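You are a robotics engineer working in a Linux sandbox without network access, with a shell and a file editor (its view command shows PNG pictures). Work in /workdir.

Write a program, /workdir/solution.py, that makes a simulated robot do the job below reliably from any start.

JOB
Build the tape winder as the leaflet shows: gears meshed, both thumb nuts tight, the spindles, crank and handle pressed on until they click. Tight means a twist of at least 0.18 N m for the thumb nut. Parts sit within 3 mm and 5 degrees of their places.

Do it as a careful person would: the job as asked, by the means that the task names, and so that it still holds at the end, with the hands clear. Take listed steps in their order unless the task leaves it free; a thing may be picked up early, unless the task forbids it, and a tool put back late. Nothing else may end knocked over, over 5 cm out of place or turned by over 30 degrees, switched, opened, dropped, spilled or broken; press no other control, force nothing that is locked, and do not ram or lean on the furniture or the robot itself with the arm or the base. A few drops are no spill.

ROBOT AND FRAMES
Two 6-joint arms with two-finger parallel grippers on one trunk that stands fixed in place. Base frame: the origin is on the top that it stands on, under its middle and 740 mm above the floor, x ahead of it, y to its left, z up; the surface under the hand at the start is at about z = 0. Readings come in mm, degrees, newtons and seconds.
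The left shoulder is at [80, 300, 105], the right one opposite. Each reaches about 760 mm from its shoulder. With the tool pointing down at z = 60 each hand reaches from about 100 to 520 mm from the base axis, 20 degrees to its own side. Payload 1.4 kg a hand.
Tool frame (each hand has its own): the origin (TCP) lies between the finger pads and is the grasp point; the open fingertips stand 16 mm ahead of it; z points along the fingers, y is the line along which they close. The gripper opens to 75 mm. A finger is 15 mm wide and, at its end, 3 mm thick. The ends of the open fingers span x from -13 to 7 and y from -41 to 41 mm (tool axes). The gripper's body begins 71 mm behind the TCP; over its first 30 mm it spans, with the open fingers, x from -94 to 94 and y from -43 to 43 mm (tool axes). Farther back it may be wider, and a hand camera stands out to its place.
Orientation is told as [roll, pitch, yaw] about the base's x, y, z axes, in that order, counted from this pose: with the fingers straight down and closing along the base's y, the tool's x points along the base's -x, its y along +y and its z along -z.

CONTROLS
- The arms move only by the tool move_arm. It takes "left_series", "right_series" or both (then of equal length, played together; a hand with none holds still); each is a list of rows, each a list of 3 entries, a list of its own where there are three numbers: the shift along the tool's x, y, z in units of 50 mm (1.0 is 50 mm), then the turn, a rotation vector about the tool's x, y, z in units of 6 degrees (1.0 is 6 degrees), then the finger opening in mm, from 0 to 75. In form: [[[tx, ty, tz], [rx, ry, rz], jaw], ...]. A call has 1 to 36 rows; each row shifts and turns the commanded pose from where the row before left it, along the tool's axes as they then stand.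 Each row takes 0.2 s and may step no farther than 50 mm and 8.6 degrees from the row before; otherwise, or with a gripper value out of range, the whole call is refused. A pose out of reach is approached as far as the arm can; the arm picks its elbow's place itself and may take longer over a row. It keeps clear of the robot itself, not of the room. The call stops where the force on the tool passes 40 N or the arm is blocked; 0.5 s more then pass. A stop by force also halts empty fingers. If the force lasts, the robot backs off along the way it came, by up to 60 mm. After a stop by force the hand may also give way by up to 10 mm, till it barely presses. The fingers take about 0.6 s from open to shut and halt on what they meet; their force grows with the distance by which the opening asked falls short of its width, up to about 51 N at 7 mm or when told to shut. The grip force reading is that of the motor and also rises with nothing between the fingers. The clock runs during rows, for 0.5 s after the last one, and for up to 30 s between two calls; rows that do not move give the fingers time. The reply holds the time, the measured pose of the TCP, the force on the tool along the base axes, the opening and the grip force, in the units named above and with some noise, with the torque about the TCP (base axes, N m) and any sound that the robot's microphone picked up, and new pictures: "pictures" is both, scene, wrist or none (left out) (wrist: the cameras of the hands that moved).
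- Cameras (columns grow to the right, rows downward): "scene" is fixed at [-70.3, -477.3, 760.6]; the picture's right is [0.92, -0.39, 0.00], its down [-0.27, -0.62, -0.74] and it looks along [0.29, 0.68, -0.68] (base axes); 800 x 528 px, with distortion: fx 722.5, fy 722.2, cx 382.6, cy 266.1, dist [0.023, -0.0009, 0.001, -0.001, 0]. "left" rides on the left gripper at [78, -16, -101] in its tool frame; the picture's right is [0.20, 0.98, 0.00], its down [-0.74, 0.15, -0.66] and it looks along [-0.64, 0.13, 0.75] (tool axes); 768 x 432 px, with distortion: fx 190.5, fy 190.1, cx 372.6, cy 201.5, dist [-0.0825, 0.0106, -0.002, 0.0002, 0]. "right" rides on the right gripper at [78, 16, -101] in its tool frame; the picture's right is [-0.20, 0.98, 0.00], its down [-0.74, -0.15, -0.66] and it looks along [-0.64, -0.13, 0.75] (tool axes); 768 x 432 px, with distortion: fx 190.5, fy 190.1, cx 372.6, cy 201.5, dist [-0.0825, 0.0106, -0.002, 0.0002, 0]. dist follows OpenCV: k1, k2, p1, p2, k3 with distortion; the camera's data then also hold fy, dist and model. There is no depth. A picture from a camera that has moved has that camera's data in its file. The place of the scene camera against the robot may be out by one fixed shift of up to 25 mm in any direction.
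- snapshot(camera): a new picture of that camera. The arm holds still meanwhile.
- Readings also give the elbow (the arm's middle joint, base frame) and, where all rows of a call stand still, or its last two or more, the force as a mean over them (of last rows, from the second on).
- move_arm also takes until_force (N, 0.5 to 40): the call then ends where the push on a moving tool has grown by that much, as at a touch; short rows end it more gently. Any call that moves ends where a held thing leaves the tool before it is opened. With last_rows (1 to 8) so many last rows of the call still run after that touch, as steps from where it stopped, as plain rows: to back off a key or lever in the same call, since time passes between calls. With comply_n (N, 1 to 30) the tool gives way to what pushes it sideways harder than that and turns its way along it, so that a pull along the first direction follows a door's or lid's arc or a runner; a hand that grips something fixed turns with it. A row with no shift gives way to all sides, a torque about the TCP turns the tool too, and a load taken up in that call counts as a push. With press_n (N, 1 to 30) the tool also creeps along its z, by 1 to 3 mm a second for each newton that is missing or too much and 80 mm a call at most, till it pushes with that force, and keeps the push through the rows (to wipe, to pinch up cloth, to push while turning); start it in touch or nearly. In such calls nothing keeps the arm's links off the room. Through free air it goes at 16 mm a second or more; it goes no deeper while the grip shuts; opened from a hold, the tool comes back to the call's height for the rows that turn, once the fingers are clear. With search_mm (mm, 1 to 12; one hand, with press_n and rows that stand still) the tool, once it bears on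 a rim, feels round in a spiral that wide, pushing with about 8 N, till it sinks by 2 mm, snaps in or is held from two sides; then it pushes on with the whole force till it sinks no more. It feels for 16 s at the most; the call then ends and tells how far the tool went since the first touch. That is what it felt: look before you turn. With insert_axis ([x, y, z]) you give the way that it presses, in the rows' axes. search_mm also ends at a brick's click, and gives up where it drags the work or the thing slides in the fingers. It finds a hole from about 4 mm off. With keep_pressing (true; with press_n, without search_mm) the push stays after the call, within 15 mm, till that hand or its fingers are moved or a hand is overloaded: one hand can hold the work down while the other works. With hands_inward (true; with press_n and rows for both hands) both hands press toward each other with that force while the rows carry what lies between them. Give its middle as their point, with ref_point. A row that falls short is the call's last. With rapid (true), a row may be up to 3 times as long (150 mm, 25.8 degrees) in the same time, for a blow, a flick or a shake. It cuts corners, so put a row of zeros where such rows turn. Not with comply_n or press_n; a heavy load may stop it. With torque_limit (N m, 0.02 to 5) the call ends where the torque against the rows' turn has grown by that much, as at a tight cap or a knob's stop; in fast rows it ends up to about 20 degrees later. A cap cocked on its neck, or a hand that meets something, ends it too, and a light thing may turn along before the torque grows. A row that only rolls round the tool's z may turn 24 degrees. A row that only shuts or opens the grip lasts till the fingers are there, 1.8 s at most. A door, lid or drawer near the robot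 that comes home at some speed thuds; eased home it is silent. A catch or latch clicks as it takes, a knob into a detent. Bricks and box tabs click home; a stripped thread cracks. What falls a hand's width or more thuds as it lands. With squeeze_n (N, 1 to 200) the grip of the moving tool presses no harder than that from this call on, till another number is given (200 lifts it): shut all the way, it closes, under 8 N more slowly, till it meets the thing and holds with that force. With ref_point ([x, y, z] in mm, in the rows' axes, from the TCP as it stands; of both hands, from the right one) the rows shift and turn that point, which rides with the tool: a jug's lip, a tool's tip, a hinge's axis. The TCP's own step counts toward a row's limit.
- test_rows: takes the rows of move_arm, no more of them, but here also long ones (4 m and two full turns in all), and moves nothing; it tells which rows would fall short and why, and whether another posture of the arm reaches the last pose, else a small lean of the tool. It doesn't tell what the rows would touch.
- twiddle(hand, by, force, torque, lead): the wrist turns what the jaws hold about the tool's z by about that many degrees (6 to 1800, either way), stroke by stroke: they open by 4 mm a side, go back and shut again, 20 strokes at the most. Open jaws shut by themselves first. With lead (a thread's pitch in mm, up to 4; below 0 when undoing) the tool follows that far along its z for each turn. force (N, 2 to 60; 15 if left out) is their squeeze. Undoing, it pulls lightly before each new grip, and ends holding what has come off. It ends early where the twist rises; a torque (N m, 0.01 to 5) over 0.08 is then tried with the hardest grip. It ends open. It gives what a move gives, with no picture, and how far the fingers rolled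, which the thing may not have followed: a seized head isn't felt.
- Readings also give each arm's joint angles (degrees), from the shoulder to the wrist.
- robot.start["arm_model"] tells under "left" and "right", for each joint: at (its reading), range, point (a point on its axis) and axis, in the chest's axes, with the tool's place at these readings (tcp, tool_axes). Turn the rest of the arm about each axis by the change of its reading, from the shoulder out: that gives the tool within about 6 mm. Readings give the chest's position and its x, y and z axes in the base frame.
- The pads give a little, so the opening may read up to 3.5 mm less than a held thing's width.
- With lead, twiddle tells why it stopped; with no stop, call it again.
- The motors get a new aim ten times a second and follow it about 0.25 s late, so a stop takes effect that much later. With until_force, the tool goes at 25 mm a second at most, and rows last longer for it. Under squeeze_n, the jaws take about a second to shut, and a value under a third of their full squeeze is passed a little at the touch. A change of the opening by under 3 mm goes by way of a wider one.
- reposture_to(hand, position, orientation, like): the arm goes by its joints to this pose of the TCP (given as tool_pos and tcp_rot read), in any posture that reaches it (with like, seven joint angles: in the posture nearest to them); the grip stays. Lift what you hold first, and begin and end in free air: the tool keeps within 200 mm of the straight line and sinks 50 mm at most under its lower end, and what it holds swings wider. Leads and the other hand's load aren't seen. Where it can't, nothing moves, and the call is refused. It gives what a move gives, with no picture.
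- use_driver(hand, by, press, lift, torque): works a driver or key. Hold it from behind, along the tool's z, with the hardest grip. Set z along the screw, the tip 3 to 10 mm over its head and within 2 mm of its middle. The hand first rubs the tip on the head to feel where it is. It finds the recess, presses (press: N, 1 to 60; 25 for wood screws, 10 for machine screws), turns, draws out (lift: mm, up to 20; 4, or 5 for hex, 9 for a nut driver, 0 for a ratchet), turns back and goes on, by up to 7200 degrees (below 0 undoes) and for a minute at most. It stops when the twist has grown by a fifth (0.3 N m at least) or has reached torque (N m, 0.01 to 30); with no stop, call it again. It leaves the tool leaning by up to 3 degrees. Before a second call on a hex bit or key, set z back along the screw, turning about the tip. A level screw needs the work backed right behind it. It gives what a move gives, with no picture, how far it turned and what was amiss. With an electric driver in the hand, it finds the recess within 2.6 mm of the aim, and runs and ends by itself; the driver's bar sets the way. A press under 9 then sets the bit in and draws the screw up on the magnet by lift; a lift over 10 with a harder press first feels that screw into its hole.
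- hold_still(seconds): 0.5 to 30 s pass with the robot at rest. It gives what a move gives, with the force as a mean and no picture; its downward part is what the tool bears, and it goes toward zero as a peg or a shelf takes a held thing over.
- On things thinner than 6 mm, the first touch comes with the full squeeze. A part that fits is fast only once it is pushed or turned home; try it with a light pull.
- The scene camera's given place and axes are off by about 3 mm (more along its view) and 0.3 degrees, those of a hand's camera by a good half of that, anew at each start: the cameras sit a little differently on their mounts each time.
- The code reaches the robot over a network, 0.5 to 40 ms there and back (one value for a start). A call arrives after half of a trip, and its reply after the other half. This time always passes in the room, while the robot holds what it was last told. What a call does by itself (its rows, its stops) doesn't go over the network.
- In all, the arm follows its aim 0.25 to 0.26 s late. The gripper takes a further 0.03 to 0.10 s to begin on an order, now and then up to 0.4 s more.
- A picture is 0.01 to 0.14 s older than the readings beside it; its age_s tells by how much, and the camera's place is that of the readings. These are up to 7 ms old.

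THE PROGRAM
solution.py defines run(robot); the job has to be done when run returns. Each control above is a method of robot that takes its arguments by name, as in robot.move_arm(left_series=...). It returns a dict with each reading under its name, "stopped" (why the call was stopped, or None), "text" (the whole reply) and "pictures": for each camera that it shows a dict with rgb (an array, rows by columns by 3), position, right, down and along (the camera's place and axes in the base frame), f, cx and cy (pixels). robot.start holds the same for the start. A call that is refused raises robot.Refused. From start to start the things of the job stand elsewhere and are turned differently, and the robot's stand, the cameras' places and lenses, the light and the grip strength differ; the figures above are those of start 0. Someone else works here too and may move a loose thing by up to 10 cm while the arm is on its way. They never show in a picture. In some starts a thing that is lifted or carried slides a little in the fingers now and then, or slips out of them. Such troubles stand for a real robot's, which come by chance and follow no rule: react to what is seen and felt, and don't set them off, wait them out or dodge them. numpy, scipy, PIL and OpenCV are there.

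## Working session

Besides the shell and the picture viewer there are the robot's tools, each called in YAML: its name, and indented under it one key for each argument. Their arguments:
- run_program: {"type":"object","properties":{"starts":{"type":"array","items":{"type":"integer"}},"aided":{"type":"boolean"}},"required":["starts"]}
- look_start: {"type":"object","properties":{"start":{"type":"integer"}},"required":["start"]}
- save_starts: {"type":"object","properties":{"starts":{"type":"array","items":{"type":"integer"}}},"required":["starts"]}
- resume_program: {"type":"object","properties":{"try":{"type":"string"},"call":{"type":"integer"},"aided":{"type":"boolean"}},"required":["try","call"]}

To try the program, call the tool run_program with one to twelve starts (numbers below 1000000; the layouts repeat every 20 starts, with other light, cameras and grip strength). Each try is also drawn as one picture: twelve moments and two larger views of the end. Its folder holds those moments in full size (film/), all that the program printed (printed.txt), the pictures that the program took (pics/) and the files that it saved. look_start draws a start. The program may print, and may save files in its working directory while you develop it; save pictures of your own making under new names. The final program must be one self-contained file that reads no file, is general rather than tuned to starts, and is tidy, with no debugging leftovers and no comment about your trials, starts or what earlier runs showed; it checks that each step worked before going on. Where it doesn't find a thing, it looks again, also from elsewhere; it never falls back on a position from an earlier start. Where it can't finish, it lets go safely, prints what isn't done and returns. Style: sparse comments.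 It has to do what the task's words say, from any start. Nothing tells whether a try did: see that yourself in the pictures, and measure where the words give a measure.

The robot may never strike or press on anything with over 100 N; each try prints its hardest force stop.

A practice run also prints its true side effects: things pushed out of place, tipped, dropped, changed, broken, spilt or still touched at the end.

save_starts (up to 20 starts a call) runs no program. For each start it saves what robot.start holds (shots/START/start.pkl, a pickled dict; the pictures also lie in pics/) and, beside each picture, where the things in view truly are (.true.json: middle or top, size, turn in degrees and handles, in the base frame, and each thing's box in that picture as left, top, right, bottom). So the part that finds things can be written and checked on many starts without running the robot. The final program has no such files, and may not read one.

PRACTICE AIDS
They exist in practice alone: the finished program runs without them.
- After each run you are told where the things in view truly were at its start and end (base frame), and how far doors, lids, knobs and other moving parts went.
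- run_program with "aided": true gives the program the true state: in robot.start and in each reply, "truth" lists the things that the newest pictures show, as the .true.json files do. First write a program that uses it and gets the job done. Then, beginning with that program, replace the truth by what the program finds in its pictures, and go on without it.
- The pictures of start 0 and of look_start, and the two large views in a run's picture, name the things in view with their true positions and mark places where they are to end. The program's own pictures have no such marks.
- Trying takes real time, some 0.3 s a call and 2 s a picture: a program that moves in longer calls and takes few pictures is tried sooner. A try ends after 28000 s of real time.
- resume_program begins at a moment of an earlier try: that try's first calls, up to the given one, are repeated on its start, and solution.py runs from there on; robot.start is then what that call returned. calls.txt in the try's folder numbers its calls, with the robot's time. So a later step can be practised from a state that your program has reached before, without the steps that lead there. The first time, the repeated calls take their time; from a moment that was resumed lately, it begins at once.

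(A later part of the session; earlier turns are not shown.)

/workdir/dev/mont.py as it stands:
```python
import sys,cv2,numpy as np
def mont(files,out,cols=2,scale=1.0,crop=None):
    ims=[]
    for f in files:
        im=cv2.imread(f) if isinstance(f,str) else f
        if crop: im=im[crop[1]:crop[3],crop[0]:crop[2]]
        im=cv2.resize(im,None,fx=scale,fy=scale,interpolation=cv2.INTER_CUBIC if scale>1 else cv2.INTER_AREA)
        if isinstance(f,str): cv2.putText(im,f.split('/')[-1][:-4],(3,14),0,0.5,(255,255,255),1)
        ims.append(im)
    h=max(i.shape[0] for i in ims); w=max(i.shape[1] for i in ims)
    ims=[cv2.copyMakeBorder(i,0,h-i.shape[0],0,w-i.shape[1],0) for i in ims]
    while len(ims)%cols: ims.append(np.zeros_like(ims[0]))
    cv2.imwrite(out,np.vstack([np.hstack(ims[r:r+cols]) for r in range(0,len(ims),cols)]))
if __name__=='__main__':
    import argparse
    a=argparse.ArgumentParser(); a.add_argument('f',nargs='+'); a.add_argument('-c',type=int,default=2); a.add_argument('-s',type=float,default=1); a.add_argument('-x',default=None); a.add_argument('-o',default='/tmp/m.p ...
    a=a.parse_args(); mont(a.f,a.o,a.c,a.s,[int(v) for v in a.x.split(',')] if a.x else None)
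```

```bash
cd /workdir; cat runs/003_start0/printed.txt | sed 's/None//; s/, / /g'
```

```text
go 2.8 [289.9 150.1 89.0] [-0.1 1.1 -0.2] [3.73 -1.28 1.51] [-0.03 0.1 -0.05] 
[290.4 150.   90. ] 4.1 [289.9 150.1 89.0] [-0.1 1.1 -0.2] [2.01 -0.31 0.67] [-0.03 0.07 -0.06] 
[290.8 150.   90. ] 5.4 [289.9 150.1 89.0] [-0.1 1.1 -0.2] [2.7 -0.25 0.2] [-0.01 0.05 -0.04] 
[291.2 150.   90. ] 6.8 [289.9 150.1 88.9] [-0.1 1.1 -0.2] [0.58 0.31 -0.17] [-0.02 0.06 -0.04] 
[291.6 150.   90. ] 8.1 [289.9 150.1 89.0] [-0.1 1.1 -0.2] [1.36 -0.25 0.14] [-0.04 0.06 -0.04] 
[292. 150.  90.] 9.4 [289.9 150.1 89.0] [-0.1 1.1 -0.3] [1.38 0.27 -0.06] [-0.03 0.07 -0.02] 
[292.4 150.   90. ] 10.7 [289.9 150.2 88.9] [-0.1 1.1 -0.2] [-0.58 0.39 -0.85] [0.0 0.05 0.02] 
[292.8 150.   90. ] 12.0 [290.0 150.2 89.0] [-0.1 1.1 -0.2] [-0.2 0.43 -0.3] [-0.03 0.04 -0.01] 
[293.2 150.   90. ] 13.4 [290.1 150.2 89.0] [-0.1 1.1 -0.2] [-1.9 1.59 -0.95] [-0.04 0.08 0.02] 
[293.6 150.   90. ] 14.7 [290.1 150.2 89.0] [-0.1 1.1 -0.2] [-1.34 1.16 -0.93] [-0.03 0.06 0.0] 
[294. 150.  90.] 16.0 [290.2 150.1 89.1] [-0.1 1.0 -0.2] [-1.06 1.1 -1.11] [-0.05 0.06 -0.01] 
[294.4 150.   90. ] 17.3 [291.1 150.4 89.1] [-0.1 0.9 -0.1] [-0.28 0.37 -0.3] [-0.03 0.04 0.02] 
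[294.8 150.   90. ] 18.6 [291.1 150.4 89.1] [-0.1 0.8 -0.1] [-0.62 0.3 -0.62] [-0.02 0.03 0.01] 
[295.2 150.   90. ] 20.0 [291.1 150.2 89.1] [-0.1 0.8 -0.2] [-1.44 0.66 -1.19] [-0.01 0.05 0.03] 
[295.6 150.   90. ] 21.3 [291.1 150.2 89.2] [-0.1 0.8 -0.2] [-0.76 0.95 -0.87] [0.04 0.07 -0.04] 
[295.2 150.   90. ] 22.6 [291.2 150.2 89.2] [-0.1 0.8 -0.2] [-1.29 0.64 -0.7] [0.0 0.07 0.02] 
[294.8 150.   90. ] 23.9 [291.3 150.1 89.2] [-0.1 0.8 -0.2] [-0.97 0.55 -0.96] [0.0 0.05 0.01] 
[294.4 150.   90. ] 25.2 [292.1 149.5 89.1] [-0.2 0.6 -0.2] [0.52 -0.46 0.07] [-0.04 0.06 0.01] 
[294. 150.  90.] 26.6 [292.1 149.5 89.1] [-0.2 0.6 -0.2] [0.3 -0.04 -0.26] [-0.01 0.09 0.01] 
[293.6 150.   90. ] 27.9 [292.1 149.4 89.1] [-0.2 0.6 -0.2] [1.16 -0.31 0.51] [-0.01 0.07 -0.03] 
[293.2 150.   90. ] 29.2 [292.0 149.3 89.2] [-0.2 0.6 -0.2] [2.53 -0.94 0.86] [-0.01 0.06 -0.02] 
[292.8 150.   90. ] 30.5 [291.9 149.3 89.2] [-0.2 0.6 -0.2] [2.07 -1.05 0.64] [0.01 0.09 -0.05] 
[292.4 150.   90. ] 31.9 [291.8 149.4 89.2] [-0.2 0.6 -0.2] [1.6 -0.51 0.3] [0.0 0.07 -0.03] 
[292. 150.  90.] 33.2 [292.1 149.2 89.1] [-0.2 0.6 -0.2] [2.07 -1.31 1.12] [-0.05 0.03 -0.03] 
[291.6 150.   90. ] 34.5 [291.8 149.2 88.9] [-0.2 0.6 -0.2] [2.54 -1.43 1.09] [0.02 0.07 0.0] 
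[291.2 150.   90. ] 35.8 [291.4 149.0 88.7] [-0.2 0.6 -0.2] [3.31 -0.85 1.03] [-0.03 0.04 -0.03] 
[290.8 150.   90. ] 37.1 [291.3 149.0 88.7] [-0.2 0.6 -0.2] [2.71 -0.89 1.08] [-0.03 0.07 -0.02] 
[290.4 150.   90. ] 38.5 [291.2 149.0 88.7] [-0.2 0.7 -0.2] [3.09 -0.88 0.83] [-0.02 0.05 -0.03] 
[290. 150.  90.] 39.8 [290.0 149.5 88.6] [-0.2 0.7 -0.2] [3.17 -0.89 0.89] [0.01 0.09 -0.03] 
[290.  150.   90.5] 41.1 [289.9 149.5 88.6] [-0.2 0.7 -0.2] [3.18 -0.99 0.52] [-0.01 0.06 -0.06] 
[290. 150.  91.] 42.5 [289.8 149.5 88.7] [-0.1 0.7 -0.2] [2.82 -0.52 0.09] [-0.05 0.07 -0.03] 
[290.  150.   91.5] 43.8 [289.7 149.6 89.0] [-0.2 0.7 -0.2] [2.83 -0.88 -0.08] [0.0 0.04 -0.02] 
[290. 150.  92.] 45.1 [289.7 149.5 89.1] [-0.2 0.7 -0.2] [2.5 -1.07 0.32] [0.01 0.04 -0.04] 
[290.  150.   92.5] 46.4 [289.6 149.7 89.1] [-0.2 0.7 -0.2] [2.11 -0.75 -0.01] [-0.05 0.02 0.0] 
[290. 150.  93.] 47.7 [289.8 149.8 89.1] [-0.2 0.7 -0.2] [2.1 -0.9 -0.16] [-0.05 0.01 -0.03] 
[290.  150.   93.5] 49.1 [289.6 149.7 89.2] [-0.1 0.7 -0.2] [1.83 -0.01 -0.99] [-0.07 0.03 -0.04] 
[290. 150.  94.] 50.4 [289.6 149.6 89.3] [-0.2 0.7 -0.2] [1.54 -0.28 -0.94] [-0.04 0.03 -0.05] 
[290.  150.   94.5] 51.7 [289.6 149.6 89.3] [-0.2 0.7 -0.2] [1.35 -0.12 -0.82] [-0.08 0.01 -0.09] 
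[290. 150.  95.] 53.0 [289.4 149.7 89.9] [-0.1 0.7 -0.2] [-0.23 0.82 -2.25] [-0.06 0.0 -0.01] 
[290.  150.   95.5] 54.3 [289.5 149.7 90.0] [-0.1 0.7 -0.2] [0.18 0.54 -1.5] [-0.05 -0.02 -0.08] 
[290. 150.  96.] 55.6 [289.5 149.6 90.1] [-0.2 0.7 -0.2] [0.05 0.9 -1.69] [-0.07 -0.06 -0.07] 
[290.  150.   95.5] 57.0 [289.6 149.6 90.2] [-0.2 0.6 -0.2] [-0.1 0.43 -1.82] [-0.05 0.01 -0.03] 
[290. 150.  95.] 58.3 [289.6 149.5 90.2] [-0.2 0.6 -0.2] [0.01 0.54 -1.71] [-0.11 -0.02 -0.03] 
[290.  150.   94.5] 59.6 [289.7 149.5 90.3] [-0.2 0.6 -0.2] [-0.03 0.55 -1.55] [-0.05 0.0 -0.05] 
[290. 150.  94.] 60.9 [289.9 149.4 90.3] [-0.2 0.5 -0.2] [1.83 -0.59 -0.34] [-0.05 0.02 -0.03] 
[290.  150.   93.5] 62.2 [289.9 149.3 90.3] [-0.2 0.5 -0.2] [1.46 -0.4 -0.66] [-0.06 -0.01 -0.02] 
[290. 150.  93.] 63.6 [289.9 149.3 90.4] [-0.2 0.5 -0.2] [1.22 -0.22 0.0] [-0.04 -0.02 -0.02] 
[290.  150.   92.5] 64.9 [289.9 149.5 90.6] [-0.2 0.5 -0.2] [1.58 -0.71 0.14] [-0.03 0.0 -0.04] 
[290. 150.  92.] 66.2 [289.9 149.5 90.6] [-0.2 0.5 -0.2] [1.67 -0.88 -0.01] [-0.03 0.0 -0.01] 
[290.  150.   91.5] 67.5 [290.0 149.5 90.6] [-0.2 0.5 -0.2] [2.06 -0.76 0.14] [-0.04 0.01 -0.01] 
[290. 150.  91.] 68.8 [290.0 149.5 90.6] [-0.2 0.5 -0.2] [1.98 -0.46 0.67] [-0.05 0.02 -0.04] 
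[290.  150.   90.5] 70.2 [290.1 149.4 90.5] [-0.3 0.4 -0.2] [2.03 -0.79 0.6] [-0.05 0.03 -0.04] 
[290. 150.  90.] 71.5 [290.1 149.5 90.4] [-0.2 0.4 -0.2] [2.32 -0.81 0.55] [0.02 0.06 -0.02] 
[290. 152.  90.] 72.8 [289.5 150.6 89.4] [-0.1 0.6 0.0] [3.19 -1.99 0.83] [-0.01 0.06 0.0] 
[290. 154.  90.] 74.1 [289.2 151.5 88.3] [-0.1 0.7 0.0] [3.0 -3.02 1.21] [0.02 0.07 0.05] 
[290. 156.  90.] 75.4 [288.6 152.8 88.2] [0.0 0.8 0.0] [3.26 -2.82 1.16] [0.0 0.07 0.02] 
[290. 158.  90.] 76.8 [288.5 155.1 88.1] [0.0 0.8 0.0] [3.18 -2.75 0.98] [-0.01 0.08 0.04] 
[290. 156.  90.] 78.1 [288.4 154.9 88.1] [0.0 0.8 0.0] [2.27 -1.14 0.6] [-0.01 0.08 -0.02] 
[290. 154.  90.] 79.4 [288.0 154.1 88.1] [0.0 0.8 -0.2] [1.22 -0.3 0.12] [-0.01 0.07 -0.02] 
[290. 152.  90.] 80.7 [287.7 153.4 88.0] [-0.1 0.8 -0.1] [0.84 0.82 -0.52] [0.0 0.08 -0.05] 
[290. 150.  90.] 82.0 [287.2 152.2 87.9] [-0.1 0.8 -0.2] [-1.6 1.89 -1.02] [-0.01 0.08 -0.05] 
[293. 150.  90.] 83.3 [290.7 150.6 90.9] [-0.4 0.1 -0.2] [-3.17 2.33 -1.47] [-0.03 0.03 -0.01] 
[296. 150.  90.] 84.7 [292.9 149.6 90.0] [-0.4 0.2 -0.1] [-3.43 2.1 -1.48] [0.0 0.01 -0.01] 
[299. 150.  90.] 86.0 [296.1 149.5 90.5] [-0.4 0.0 0.0] [-3.88 1.6 -1.42] [-0.02 -0.01 0.06] 
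[296. 150.  90.] 87.3 [295.7 148.5 90.4] [-0.5 0.0 -0.1] [1.18 -0.51 0.72] [-0.02 0.02 0.02] 
[293. 150.  90.] 88.6 [293.5 148.9 89.1] [-0.3 0.3 -0.2] [3.23 -1.06 1.26] [0.0 0.04 0.01] 
[290. 150.  90.] 89.9 [291.2 150.0 88.3] [-0.1 0.6 -0.2] [4.45 -1.42 0.73] [-0.01 0.02 -0.03] 
[290. 150.  85.] 91.3 [289.6 149.8 83.9] [-0.1 0.7 -0.2] [2.27 -0.49 0.84] [-0.02 0.09 -0.05] 
[290. 150.  80.] 92.6 [290.2 149.6 79.9] [-0.2 0.5 -0.2] [2.88 -0.71 1.44] [0.0 0.03 -0.06] 
[290. 150.  75.] 93.9 [289.7 149.6 75.6] [-0.2 0.4 -0.2] [1.98 -0.25 1.24] [-0.03 0.07 -0.01] 
[290. 150.  80.] 95.2 [289.2 149.9 75.9] [-0.2 0.5 -0.2] [-0.01 1.03 -1.12] [-0.08 0.04 -0.03] 
[290. 150.  85.] 96.5 [288.9 150.2 79.4] [-0.1 0.7 -0.2] [-0.2 0.83 -2.22] [-0.05 -0.01 0.03] 
[290. 150.  90.] 97.9 [289.1 150.2 84.0] [-0.1 0.7 -0.2] [0.28 0.78 -1.88] [-0.05 -0.01 -0.04] 
hold 101.4 [289.2 150.1 84.3] [-0.1 0.7 -0.2] [0.55 0.46 -1.76] [-0.06 -0.03 -0.05] 
hold 104.9 [289.3 149.9 84.5] [-0.1 0.6 -0.2] [0.49 0.19 -1.68] [-0.03 0.0 -0.05] 
hold 108.4 [289.1 149.7 84.5] [-0.1 0.6 -0.2] [0.47 0.14 -1.61] [-0.06 -0.02 -0.03] 
hold 111.9 [289.2 149.6 84.7] [-0.1 0.5 -0.2] [0.62 0.1 -1.37] [-0.03 -0.02 -0.01] 
zero 114.4 [289.2 149.5 84.8] [-0.1 0.5 -0.3] [0.71 0.15 -1.37] [-0.05 -0.05 -0.02] 
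zero 116.9 [289.3 149.5 84.9] [-0.2 0.5 -0.3] [0.7 0.17 -1.22] [-0.06 -0.03 -0.02] 
zero 119.5 [289.7 149.5 85.3] [-0.2 0.5 -0.3] [0.72 0.01 -1.21] [-0.05 -0.03 -0.09] 
```

```bash
cd /workdir; cat > dev/x2.py <<'E'
import numpy as np, time, pickle, os, sys
from scipy.spatial.transform import Rotation as Rot
R0=np.diag([-1.,1.,-1.])
def rot(rpy): return Rot.from_euler('xyz',rpy,degrees=True).as_matrix()@R0
def rpy(R): return Rot.from_matrix(R@R0).as_euler('xyz',degrees=True)
def rows_to(p,R,p1,R1,jaw,step=25,ast=6,n=None):
    d=np.array(p1,float)-p; rv=Rot.from_matrix(R.T@R1).as_rotvec()
    n=n or max(1,int(np.ceil(max(np.linalg.norm(d)/step,np.degrees(np.linalg.norm(rv))/ast))))
    rows=[]; Rk=R
    for k in range(n):
        rows.append([list(Rk.T@d/n/50),list(np.degrees(rv)/n/6),jaw]); Rk=Rk@Rot.from_rotvec(rv/n).as_matrix()
    return rows
def run(robot):
    s=robot.start
    T={t['name']:t for t in s['truth']}
    p=np.array(s['left_tool_pos']);R=rot(s['left_tcp_rot'])
    log=[s]
    def go(p1,a,pic=True,jaw=75):
        nonlocal p,R
        R1=rot(a)
        r=robot.move_arm(left_series=rows_to(p,R,p1,R1,jaw)+[[[0,0,0],[0,0,0],jaw]]*2,pictures='wrist' if pic else 'none'); p=np.array(p1,float);R=R1
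        print(len(log),np.round(p1),a,r['left_tool_pos'],r['left_tcp_rot'],r['stopped'])
        if pic: log.append(r)
    b=np.array(T['winder base']['centre']); b[2]=0
    for d,a in [([0,0,140],[0,0,0]),([20,0,105],[0,0,0]),([-20,0,105],[0,0,0]),([30,-40,105],[0,0,-20]),([0,-60,105],[0,0,-60]),([0,-60,105],[0,0,-100]),([0,0,105],[0,0,-90]),([20,40,105],[0,0,30]),([20,40,105],[0,0,70]),([0,0,105],[0,0,60]),([40,0,110],[0,-25,0]),([20,-50,110],[0,-30,-20]),([20,0,110],[0,20,0]),([-40,-50,105],[0,0,0])]:
        go(b+d,a)
    go(b+[-40,-50,45],[0,0,0]); go(b+[-20,-20,45],[0,0,0],jaw=30); go(b+[-20,-20,45],[0,-30,0],jaw=10);go(b+[-20,-20,110],[0,0,0],jaw=0)
    for d,a in [([300,0,110],[0,0,-45]),([270,-40,70],[0,0,-45]),([240,17,50],[0,0,-45]),([240,-45,50],[0,0,-60]),([293,17,50],[0,0,-45]),([347,17,65],[0,0,-40]),([390,17,75],[0,-10,-40]),([380,-60,75],[0,-25,-45]),([330,-100,60],[0,-25,-55]),([400,-105,65],[0,-30,-50]),([280,-60,55],[0,-35,-55]),([300,-20,70],[0,0,-110]),([330,0,75],[0,0,0]),([330,0,115],[0,0,20])]:
        go(d,a)
    go([330,150,130],[0,-20,0]); go([420,100,110],[0,-35,0]); go([420,200,110],[0,-35,0]); go([420,300,110],[0,-35,0]);go([330,330,120],[0,0,0])
    c=np.array(T['double gear']['centre']); c[2]=0
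    for d,a in [([60,40,120],[0,0,20]),([60,40,85],[0,0,20]),([0,0,70],[0,0,20]),([70,0,85],[0,0,20]),([20,110,80],[0,0,40]),([90,90,70],[0,0,30]),([140,40,70],[0,0,0]),([120,40,85],[0,0,80]),([80,60,85],[0,0,110]),([80,60,85],[0,0,-50]),([110,60,80],[0,-30,20]),([50,120,80],[0,-35,45])]:
        go(c+d,a)
    pickle.dump(log,open('log.pkl','wb'))
E
cp dev/x2.py solution.py
```

```text
(no output)
```

run_program:
  starts: [0,4]
  aided: true

```text
start 0: the program ran to its end; ended at 105 s after 49 calls; force stops 0; side effects: none; picture: runs/004_start0/film.png
truly, at the start (base frame, mm): winder base middle [305.0, 200.0, 38.0], turned -90.0 degrees; ball bearing middle [239.0, 17.0, 19.0], turned -90.0 degrees; ball bearing middle [239.0, -45.0, 19.0], turned -90.0 degrees; ball bearing middle [239.0, -107.0, 19.0], turned -90.0 degrees; crank gear middle [265.0, 532.0, 28.0], turned -98.0 degrees; double gear middle [247.0, 414.0, 23.0], turned -98.0 degrees; spindle gear middle [319.0, 398.0, 32.0], turned -98.0 degrees; cassette deck middle [397.0, 452.0, 26.0], turned -98.0 degrees; pillar middle [401.0, 17.0, 26.0], turned -90.0 degrees; washer middle [293.0, 17.0, 19.0], turned -90.0 degrees; pillar middle [401.0, -45.0, 26.0], turned -90.0 degrees; washer middle [293.0, -45.0, 19.0], turned -90.0 degrees; thumb nut middle [347.0, 17.0, 16.0], turned -90.0 degrees; thumb nut middle [347.0, -45.0, 16.0], turned -90.0 degrees; drive spindle middle [293.0, -107.0, 20.0], turned -90.0 degrees; idler spindle middle [347.0, -107.0, 20.0], turned -90.0 degrees
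truly, at the end (base frame, mm): winder base middle [305.0, 200.0, 38.0], turned -90.0 degrees; ball bearing middle [253.0, 24.0, 19.0], turned -92.0 degrees; ball bearing middle [258.0, -35.0, 18.0], turned -140.0 degrees; ball bearing middle [249.0, -100.0, 19.0], turned -92.0 degrees; crank gear middle [265.0, 532.0, 28.0], turned -98.0 degrees; double gear middle [247.0, 414.0, 23.0], turned -98.0 degrees; spindle gear middle [319.0, 398.0, 32.0], turned -98.0 degrees; cassette deck middle [397.0, 452.0, 26.0], turned -98.0 degrees; pillar middle [415.0, 20.0, 26.0], turned -92.0 degrees; washer middle [306.0, 23.0, 19.0], turned -92.0 degrees; pillar middle [413.0, -42.0, 26.0], turned -92.0 degrees; washer middle [305.0, -39.0, 19.0], turned -92.0 degrees; thumb nut middle [360.0, 21.0, 16.0], turned -92.0 degrees; thumb nut middle [359.0, -41.0, 16.0], turned -92.0 degrees; drive spindle middle [303.0, -101.0, 20.0], turned -92.0 degrees; idler spindle middle [357.0, -103.0, 20.0], turned -92.0 degrees

17 [285. 180.  45.] [0, -30, 0] [290.0, 176.2, 41.0] [-0.9, -34.1, -1.1] None
18 [285. 180. 110.] [0, 0, 0] [282.8, 177.1, 104.4] [-0.5, -5.0, -1.4] None
19 [300   0 110] [0, 0, -45] [294.6, -3.2, 110.9] [2.3, -4.6, -45.8] None
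20 [270 -40  70] [0, 0, -45] [267.4, -43.4, 74.3] [2.2, -4.4, -46.5] None
21 [240  17  50] [0, 0, -45] [237.1, 12.0, 42.5] [2.6, -3.0, -46.8] None
22 [240 -45  50] [0, 0, -60] [238.8, -48.4, 47.6] [3.4, -3.5, -60.9] None
23 [293  17  50] [0, 0, -45] [291.2, 11.5, 45.1] [2.8, -2.8, -47.2] None
24 [347  17  65] [0, 0, -40] [344.3, 10.4, 69.9] [2.5, -4.6, -41.7] None
25 [390  17  75] [0, -10, -40] [386.1, 9.3, 76.1] [2.8, -12.8, -42.0] None
26 [380 -60  75] [0, -25, -45] [375.1, -65.3, 75.7] [3.0, -27.7, -48.1] None
27 [ 330 -100   60] [0, -25, -55] [326.8, -103.5, 64.1] [3.7, -28.1, -57.5] None
28 [ 400 -105   65] [0, -30, -50] [392.9, -111.5, 77.2] [3.7, -33.7, -53.4] None
29 [280 -60  55] [0, -35, -55] [277.4, -63.3, 50.2] [4.1, -37.3, -59.2] None
30 [300 -20  70] [0, 0, -110] [298.6, -24.4, 71.9] [5.0, 0.3, -111.1] None
31 [330   0  75] [0, 0, 0] [325.8, -5.8, 73.1] [0.0, -4.1, -2.3] None
32 [330   0 115] [0, 0, 20] [323.1, -5.9, 111.0] [-1.5, -3.9, 17.7] None
33 [330 150 130] [0, -20, 0] [325.2, 142.4, 128.8] [-0.6, -23.9, -1.6] None
34 [420 100 110] [0, -35, 0] [413.2, 95.7, 117.1] [-1.2, -38.8, -0.6] None
35 [420 200 110] [0, -35, 0] [419.5, 190.8, 114.4] [-0.5, -38.9, -1.2] None
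36 [420 300 110] [0, -35, 0] [422.4, 290.8, 112.8] [-0.8, -38.8, -1.0] None
37 [330 330 120] [0, 0, 0] [332.2, 322.0, 117.9] [-1.2, -4.9, -1.4] None
38 [307. 454. 120.] [0, 0, 20] [313.0, 448.7, 114.6] [-1.7, -4.5, 18.2] None
39 [307. 454.  85.] [0, 0, 20] [316.5, 450.0, 84.5] [-1.9, -4.5, 18.2] None
40 [247. 414.  70.] [0, 0, 20] [255.9, 412.5, 60.5] [-2.2, -3.4, 18.2] None
41 [317. 414.  85.] [0, 0, 20] [324.8, 410.1, 80.8] [-2.5, -4.8, 18.2] None
42 [267. 524.  80.] [0, 0, 40] [278.2, 518.8, 70.7] [-3.2, -3.2, 38.2] None
43 [337. 504.  70.] [0, 0, 30] [347.2, 498.1, 67.9] [-3.2, -4.2, 28.5] None
44 [387. 454.  70.] [0, 0, 0] [396.6, 446.2, 72.6] [-0.8, -5.3, -1.2] None
45 [367. 454.  85.] [0, 0, 80] [375.9, 446.3, 81.8] [-4.0, 0.1, 77.7] None
46 [327. 474.  85.] [0, 0, 110] [336.8, 468.0, 79.2] [-3.4, 2.5, 107.6] None
47 [327. 474.  85.] [0, 0, -50] [335.6, 469.8, 79.5] [2.5, -3.6, -51.3] None
48 [357. 474.  80.] [0, -30, 20] [367.7, 466.3, 77.1] [-2.9, -33.6, 19.0] None
49 [297. 534.  80.] [0, -35, 45] [310.7, 526.9, 71.4] [-4.9, -37.0, 45.2] None

start 4: the program ran to its end; ended at 107 s after 49 calls; force stops 0; side effects: none; picture: runs/004_start4/film.png
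truly, at the start (base frame, mm): winder base middle [262.0, 192.0, 38.0], turned -99.0 degrees; ball bearing middle [239.0, 17.0, 19.0], turned -90.0 degrees; ball bearing middle [239.0, -45.0, 19.0], turned -90.0 degrees; ball bearing middle [239.0, -107.0, 19.0], turned -90.0 degrees; crank gear middle [229.0, 521.0, 28.0], turned -88.0 degrees; double gear middle [232.0, 401.0, 23.0], turned -88.0 degrees; spindle gear middle [306.0, 398.0, 32.0], turned -88.0 degrees; cassette deck middle [374.0, 465.0, 26.0], turned -88.0 degrees; pillar middle [401.0, 17.0, 26.0], turned -90.0 degrees; washer middle [293.0, 17.0, 19.0], turned -90.0 degrees; pillar middle [401.0, -45.0, 26.0], turned -90.0 degrees; washer middle [293.0, -45.0, 19.0], turned -90.0 degrees; thumb nut middle [347.0, 17.0, 16.0], turned -90.0 degrees; thumb nut middle [347.0, -45.0, 16.0], turned -90.0 degrees; drive spindle middle [293.0, -107.0, 20.0], turned -90.0 degrees; idler spindle middle [347.0, -107.0, 20.0], turned -90.0 degrees
truly, at the end (base frame, mm): winder base middle [262.0, 192.0, 38.0], turned -99.0 degrees; ball bearing middle [239.0, 17.0, 19.0], turned -90.0 degrees; ball bearing middle [239.0, -45.0, 19.0], turned -90.0 degrees; ball bearing middle [239.0, -107.0, 19.0], turned -90.0 degrees; crank gear middle [229.0, 521.0, 28.0], turned -88.0 degrees; double gear middle [232.0, 401.0, 23.0], turned -88.0 degrees; spindle gear middle [306.0, 398.0, 32.0], turned -88.0 degrees; cassette deck middle [374.0, 465.0, 26.0], turned -88.0 degrees; pillar middle [401.0, 17.0, 26.0], turned -90.0 degrees; washer middle [293.0, 17.0, 19.0], turned -90.0 degrees; pillar middle [401.0, -45.0, 26.0], turned -90.0 degrees; washer middle [293.0, -45.0, 19.0], turned -90.0 degrees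; thumb nut middle [347.0, 17.0, 16.0], turned -90.0 degrees; thumb nut middle [347.0, -45.0, 16.0], turned -90.0 degrees; drive spindle middle [293.0, -107.0, 20.0], turned -90.0 degrees; idler spindle middle [347.0, -107.0, 20.0], turned -90.0 degrees
 [-0.5, 0.1, 0.0] None
17 [242. 172.  45.] [0, -30, 0] [243.0, 170.9, 46.2] [0.0, -29.5, -0.4] None
18 [242. 172. 110.] [0, 0, 0] [241.2, 172.9, 109.2] [0.5, -0.6, 0.3] None
19 [300   0 110] [0, 0, -45] [300.1, 2.4, 112.6] [-0.1, -0.3, -44.5] None
20 [270 -40  70] [0, 0, -45] [271.2, -39.1, 76.2] [-0.3, -0.8, -45.4] None
21 [240  17  50] [0, 0, -45] [238.7, 16.6, 46.4] [0.1, 0.7, -45.1] None
22 [240 -45  50] [0, 0, -60] [239.4, -44.0, 52.3] [-0.1, -0.5, -59.4] None
23 [293  17  50] [0, 0, -45] [292.1, 15.8, 46.3] [0.0, 0.7, -45.4] None
24 [347  17  65] [0, 0, -40] [344.6, 16.3, 67.2] [0.0, -0.4, -39.9] None
25 [390  17  75] [0, -10, -40] [388.0, 15.0, 70.5] [-0.2, -9.1, -39.9] None
26 [380 -60  75] [0, -25, -45] [380.0, -59.6, 70.2] [-0.2, -23.9, -45.4] None
27 [ 330 -100   60] [0, -25, -55] [331.1, -98.1, 61.1] [0.1, -24.6, -54.2] None
28 [ 400 -105   65] [0, -30, -50] [396.5, -102.2, 67.4] [0.0, -29.8, -49.7] None
29 [280 -60  55] [0, -35, -55] [281.5, -60.1, 52.3] [-0.1, -34.1, -55.1] None
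30 [300 -20  70] [0, 0, -110] [300.0, -18.8, 72.1] [-0.1, -0.7, -109.4] None
31 [330   0  75] [0, 0, 0] [328.9, -0.7, 72.0] [0.4, 0.6, -0.7] None
32 [330   0 115] [0, 0, 20] [327.1, 0.0, 106.8] [1.2, 0.8, 19.3] None
33 [330 150 130] [0, -20, 0] [328.7, 148.1, 129.6] [-0.1, -19.4, 0.1] None
34 [420 100 110] [0, -35, 0] [416.8, 102.2, 110.4] [-0.6, -34.4, 0.6] None
35 [420 200 110] [0, -35, 0] [420.0, 198.2, 108.9] [0.2, -34.6, 0.1] None
36 [420 300 110] [0, -35, 0] [419.8, 298.8, 108.9] [0.1, -34.4, 0.4] None
37 [330 330 120] [0, 0, 0] [329.2, 327.7, 120.3] [-0.3, -0.1, 0.2] None
38 [292. 441. 120.] [0, 0, 20] [291.4, 438.7, 120.2] [0.0, -0.1, 19.9] None
39 [292. 441.  85.] [0, 0, 20] [293.6, 440.2, 89.3] [0.1, -0.6, 20.0] None
40 [232. 401.  70.] [0, 0, 20] [232.8, 402.9, 71.9] [0.0, 0.2, 19.8] None
41 [302. 401.  85.] [0, 0, 20] [299.9, 400.6, 85.5] [-0.1, -0.1, 19.7] None
42 [252. 511.  80.] [0, 0, 40] [250.1, 509.7, 81.0] [0.1, 0.1, 40.1] None
43 [322. 491.  70.] [0, 0, 30] [319.5, 489.3, 71.0] [0.0, 0.1, 29.7] None
44 [372. 441.  70.] [0, 0, 0] [370.5, 440.0, 71.4] [0.0, -0.2, 0.5] None
45 [352. 441.  85.] [0, 0, 80] [353.1, 439.8, 84.1] [0.2, 0.3, 79.2] None
46 [312. 461.  85.] [0, 0, 110] [312.9, 459.5, 84.9] [0.6, 0.2, 109.3] None
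47 [312. 461.  85.] [0, 0, -50] [312.2, 462.1, 84.7] [-0.4, 0.1, -49.5] None
48 [342. 461.  80.] [0, -30, 20] [343.0, 459.1, 79.7] [-0.4, -29.7, 19.2] None
49 [282. 521.  80.] [0, -35, 45] [283.6, 519.1, 80.0] [0.0, -34.3, 43.9] None
```

```bash
cd /workdir; P=runs/004_start4/pics; ls $P | grep png | tr '\n' ' '; python3 - <<'E'
import pickle,cv2,numpy as np,sys
sys.path.insert(0,'dev')
from mont import mont
L=pickle.load(open('runs/004_start4/log.pkl','rb'))
def im(i): return L[i]['pictures']['left']['rgb'][:,:,::-1].copy()
mont([im(i) for i in (15,17,29,48)],'/tmp/m.png',2,2.0,(150,0,620,260))
E
```

```text
000_left.png 000_right.png 000_scene.png 001_left.png 002_left.png 003_left.png 005_left.png 006_left.png 007_left.png 009_left.png 010_left.png 012_left.png 013_left.png 014_left.png 016_left.png 017_left.png 018_left.png 020_left.png 021_left.png 022_left.png 023_left.png 025_left.png 026_left.png 027_left.png 029_left.png 030_left.png 031_left.png 032_left.png 034_left.png 035_left.png 036_left.png 037_left.png 039_left.png 040_left.png 042_left.png 043_left.png 044_left.png 046_left.png 047_left.png 048_left.png 050_left.png 051_left.png 052_left.png 053_left.png 055_left.png 056_left.png 057_left.png 059_left.png 060_left.png 062_left.png 064_left.png 065_left.png 
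```

View /tmp/m.png

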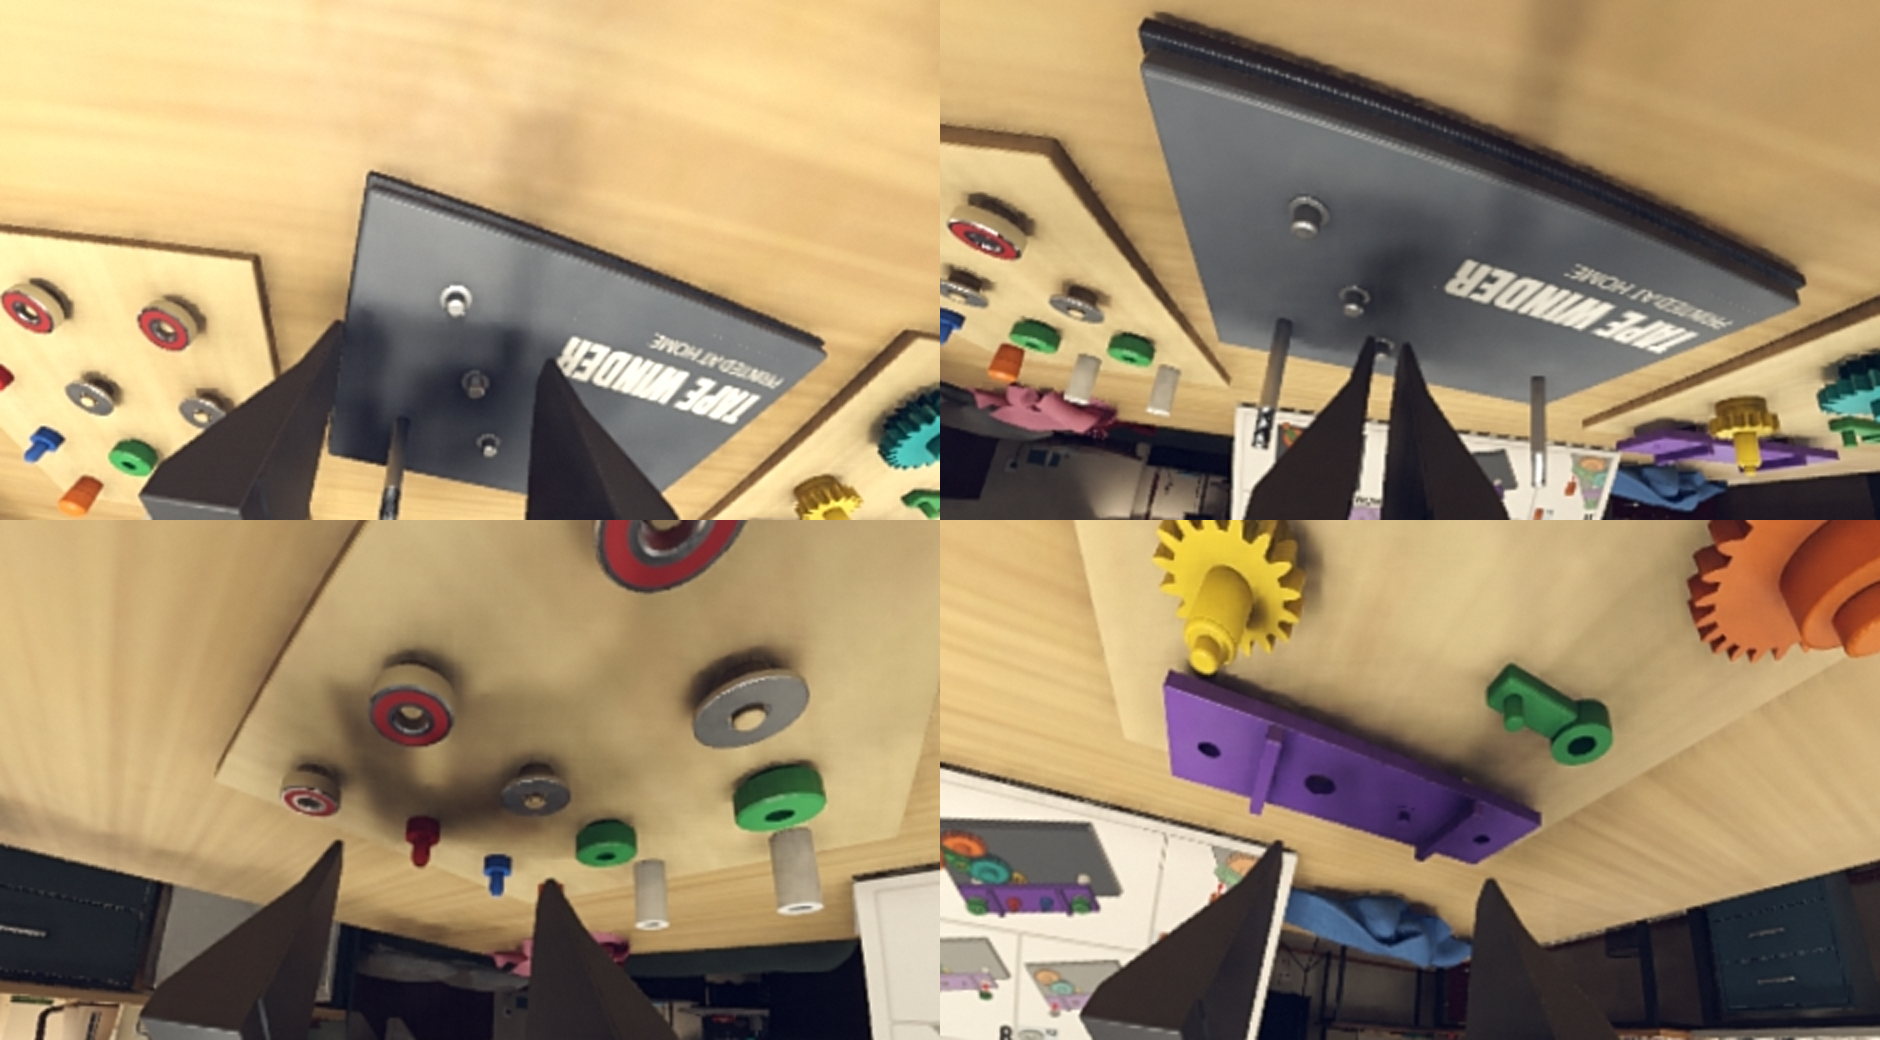

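```bash
cd /workdir; head -18 runs/004_start0/printed.txt | tail -7; python3 - <<'E'
import pickle,cv2,numpy as np,sys
sys.path.insert(0,'dev')
from mont import mont
L=pickle.load(open('runs/004_start4/log.pkl','rb'))
def im(i): return L[i]['pictures']['left']['rgb'][::-1,::-1,::-1].copy()
mont([im(i) for i in (34,35)],'/tmp/m.png',1,2.2,(0,130,768,432))
E
```

```text
12 [325. 150. 110.] [0, -30, -20] [326.5, 152.1, 109.3] [0.2, -29.4, -19.0] None
13 [325. 200. 110.] [0, 20, 0] [324.3, 195.1, 109.5] [-0.6, 14.4, -2.5] None
14 [265. 150. 105.] [0, 0, 0] [264.7, 146.9, 98.7] [-0.7, -3.8, -1.3] None
15 [265. 150.  45.] [0, 0, 0] [269.3, 143.8, 44.0] [-1.3, -4.7, -1.2] None
16 [285. 180.  45.] [0, 0, 0] [286.6, 175.2, 40.4] [-0.5, -4.5, -1.3] None
17 [285. 180.  45.] [0, -30, 0] [290.0, 176.2, 41.0] [-0.9, -34.1, -1.1] None
18 [285. 180. 110.] [0, 0, 0] [282.8, 177.1, 104.4] [-0.5, -5.0, -1.4] None
```

View /tmp/m.png

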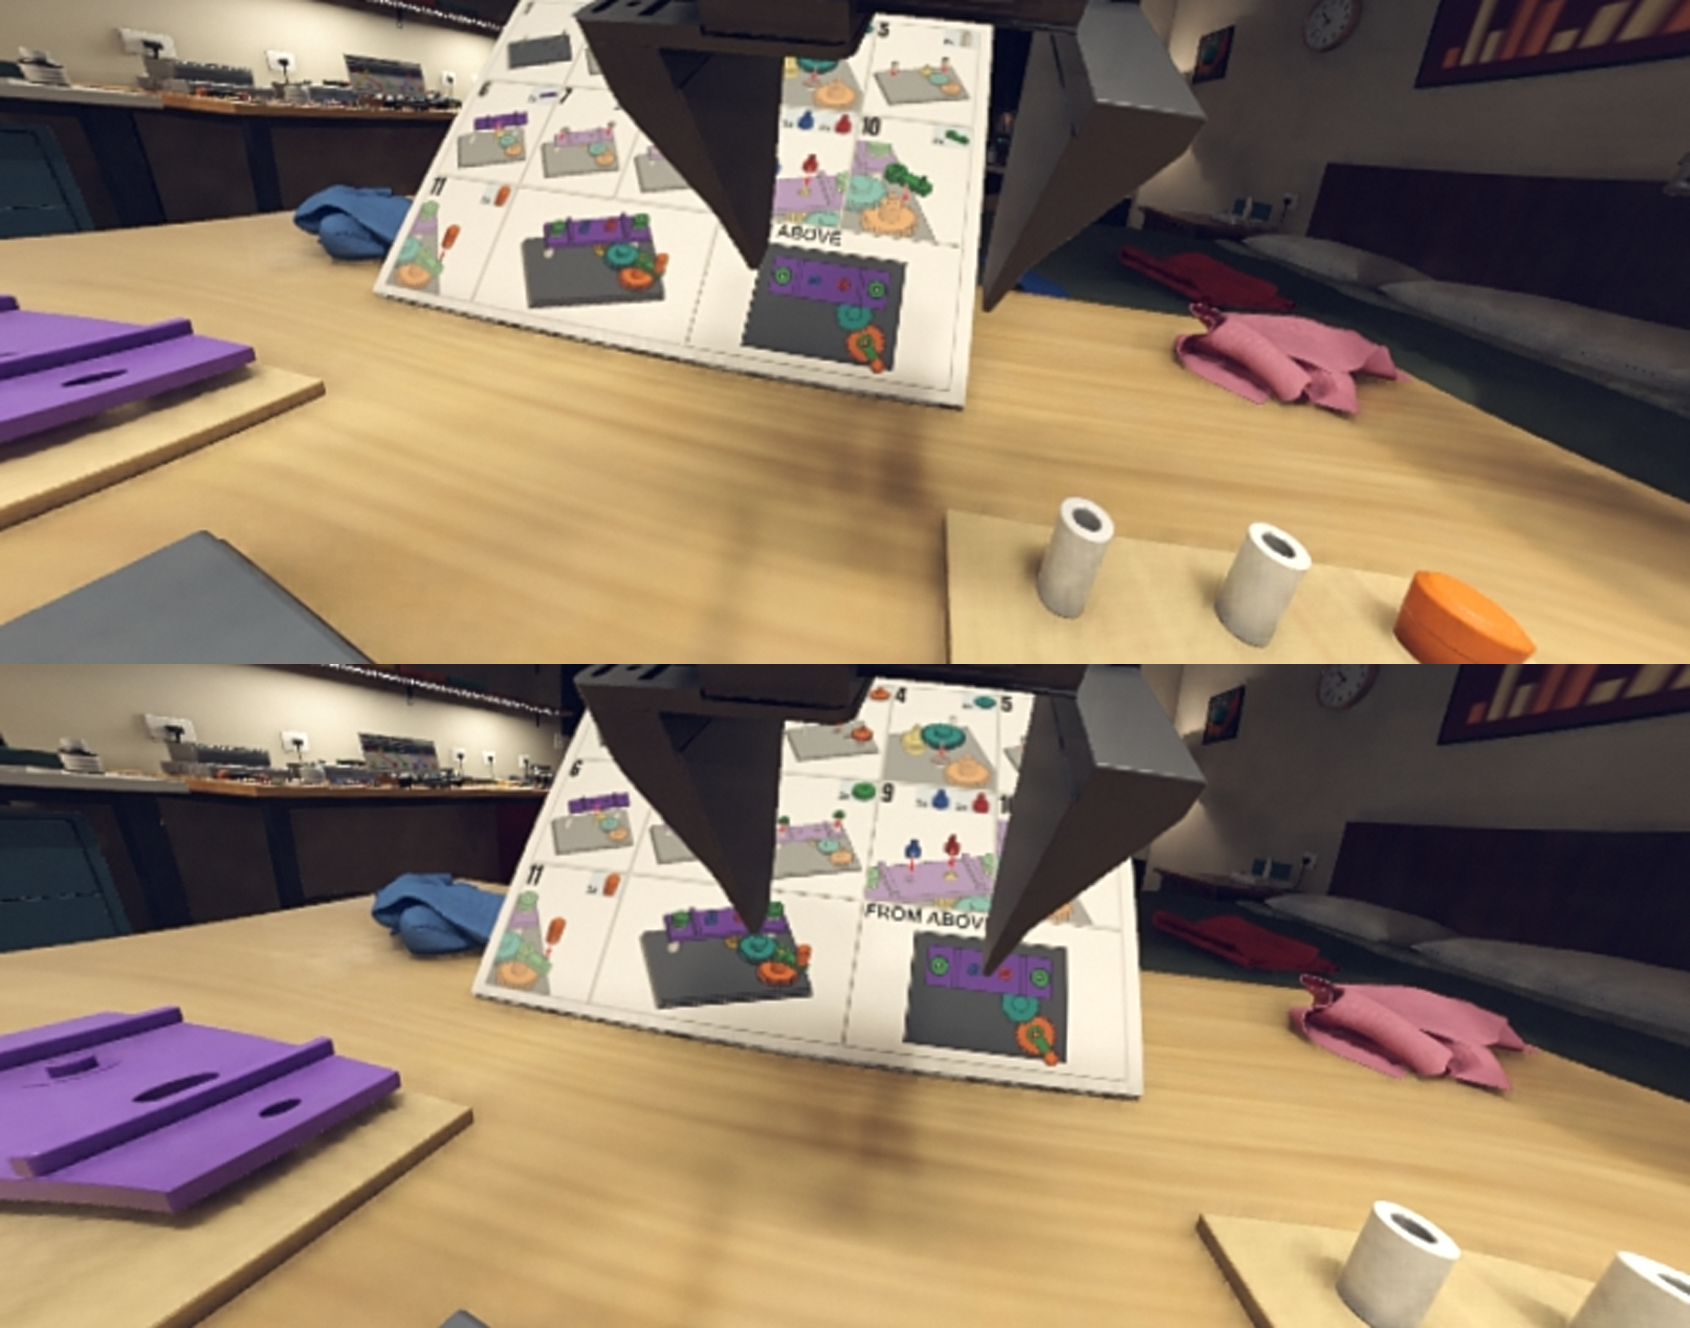

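```bash
cd /workdir; cat > dev/geo.py <<'E'
import numpy as np, cv2, pickle
from scipy.spatial.transform import Rotation as Rot
R0=np.diag([-1.,1.,-1.])
def rot(rpy): return Rot.from_euler('xyz',rpy,degrees=True).as_matrix()@R0
def rpy(R): return Rot.from_matrix(R@R0).as_euler('xyz',degrees=True)
def rv(v): return cv2.Rodrigues(np.asarray(v,float))[0]
def rz(a): return rv([0,0,np.radians(a)])
class Cam:
    def __init__(s,pic=None):
        if pic is None: return
        s.rgb=pic['rgb']; s.p=np.array(pic['position'],float)
        u,_,vt=np.linalg.svd(np.array([pic['right'],pic['down'],pic['along']],float).T); s.R=u@vt
        s.K=np.array([[pic['f'],0,pic['cx']],[0,pic['fy'],pic['cy']],[0,0,1]]); s.d=np.array(pic['dist'],float)
    def copy(s):
        c=Cam(); c.__dict__.update(s.__dict__); return c
    def moved(s,x):
        c=s.copy(); c.p=s.p+x[:3]; c.R=rv(x[3:6])@s.R; return c
    def proj(s,P):
        Q=(np.asarray(P,float)-s.p)@s.R
        z=np.maximum(Q[...,2],1e-3); x=Q[...,0]/z; y=Q[...,1]/z; r=x*x+y*y
        k1,k2,p1,p2,k3=s.d; g=1+r*(k1+r*(k2+r*k3))
        return np.stack([s.K[0,0]*(x*g+2*p1*x*y+p2*(r+2*x*x))+s.K[0,2],s.K[1,1]*(y*g+p1*(r+2*y*y)+2*p2*x*y)+s.K[1,2]],-1)
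    def rays(s,uv):
        uv=np.asarray(uv,float).reshape(-1,1,2)
        n=cv2.undistortPointsIter(uv,s.K,s.d,None,None,(3,40,1e-9)).reshape(-1,2)
        return np.c_[n,np.ones(len(n))]@s.R.T
    def onz(s,uv,z):
        d=s.rays(uv); return s.p+d*((z-s.p[2])/d[:,2])[:,None]
    def rect(s,z,x0,x1,y0,y1,k):
        X,Y=np.meshgrid(np.arange(x1,x0,-1/k),np.arange(y1,y0,-1/k),indexing='ij')
        uv=s.proj(np.stack([X,Y,np.full_like(X,z)],-1)).astype('f4')
        return cv2.remap(s.rgb,uv[...,0],uv[...,1],cv2.INTER_CUBIC)
def grid(im,crop,k,step=20):
    x0,y0,x1,y1=crop
    o=cv2.resize(im[y0:y1,x0:x1,::-1],None,fx=k,fy=k,interpolation=cv2.INTER_CUBIC).copy()
    for x in range((x0//step+1)*step,x1,step):
        X=int((x-x0+.5)*k); cv2.line(o,(X,0),(X,8),(255,255,255),1); cv2.putText(o,str(x),(X-12,20),0,.4,(255,255,255),1)
    for y in range((y0//step+1)*step,y1,step):
        Y=int((y-y0+.5)*k); cv2.line(o,(0,Y),(8,Y),(255,255,255),1); cv2.putText(o,str(y),(10,Y+4),0,.4,(255,255,255),1)
    return o
E
python3 - <<'E'
import sys; sys.path.insert(0,'dev')
from geo import *
from mont import mont
L=pickle.load(open('runs/004_start4/log.pkl','rb'))
ims=[]
for i in (1,7,10,11):
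    im=L[i]['pictures']['left']['rgb']
    ims.append(cv2.resize(im[0:240,200:600,::-1],None,fx=2.5,fy=2.5,interpolation=cv2.INTER_CUBIC))
mont(ims,'/tmp/m.png',2)
E
```

```text
(no output)
```

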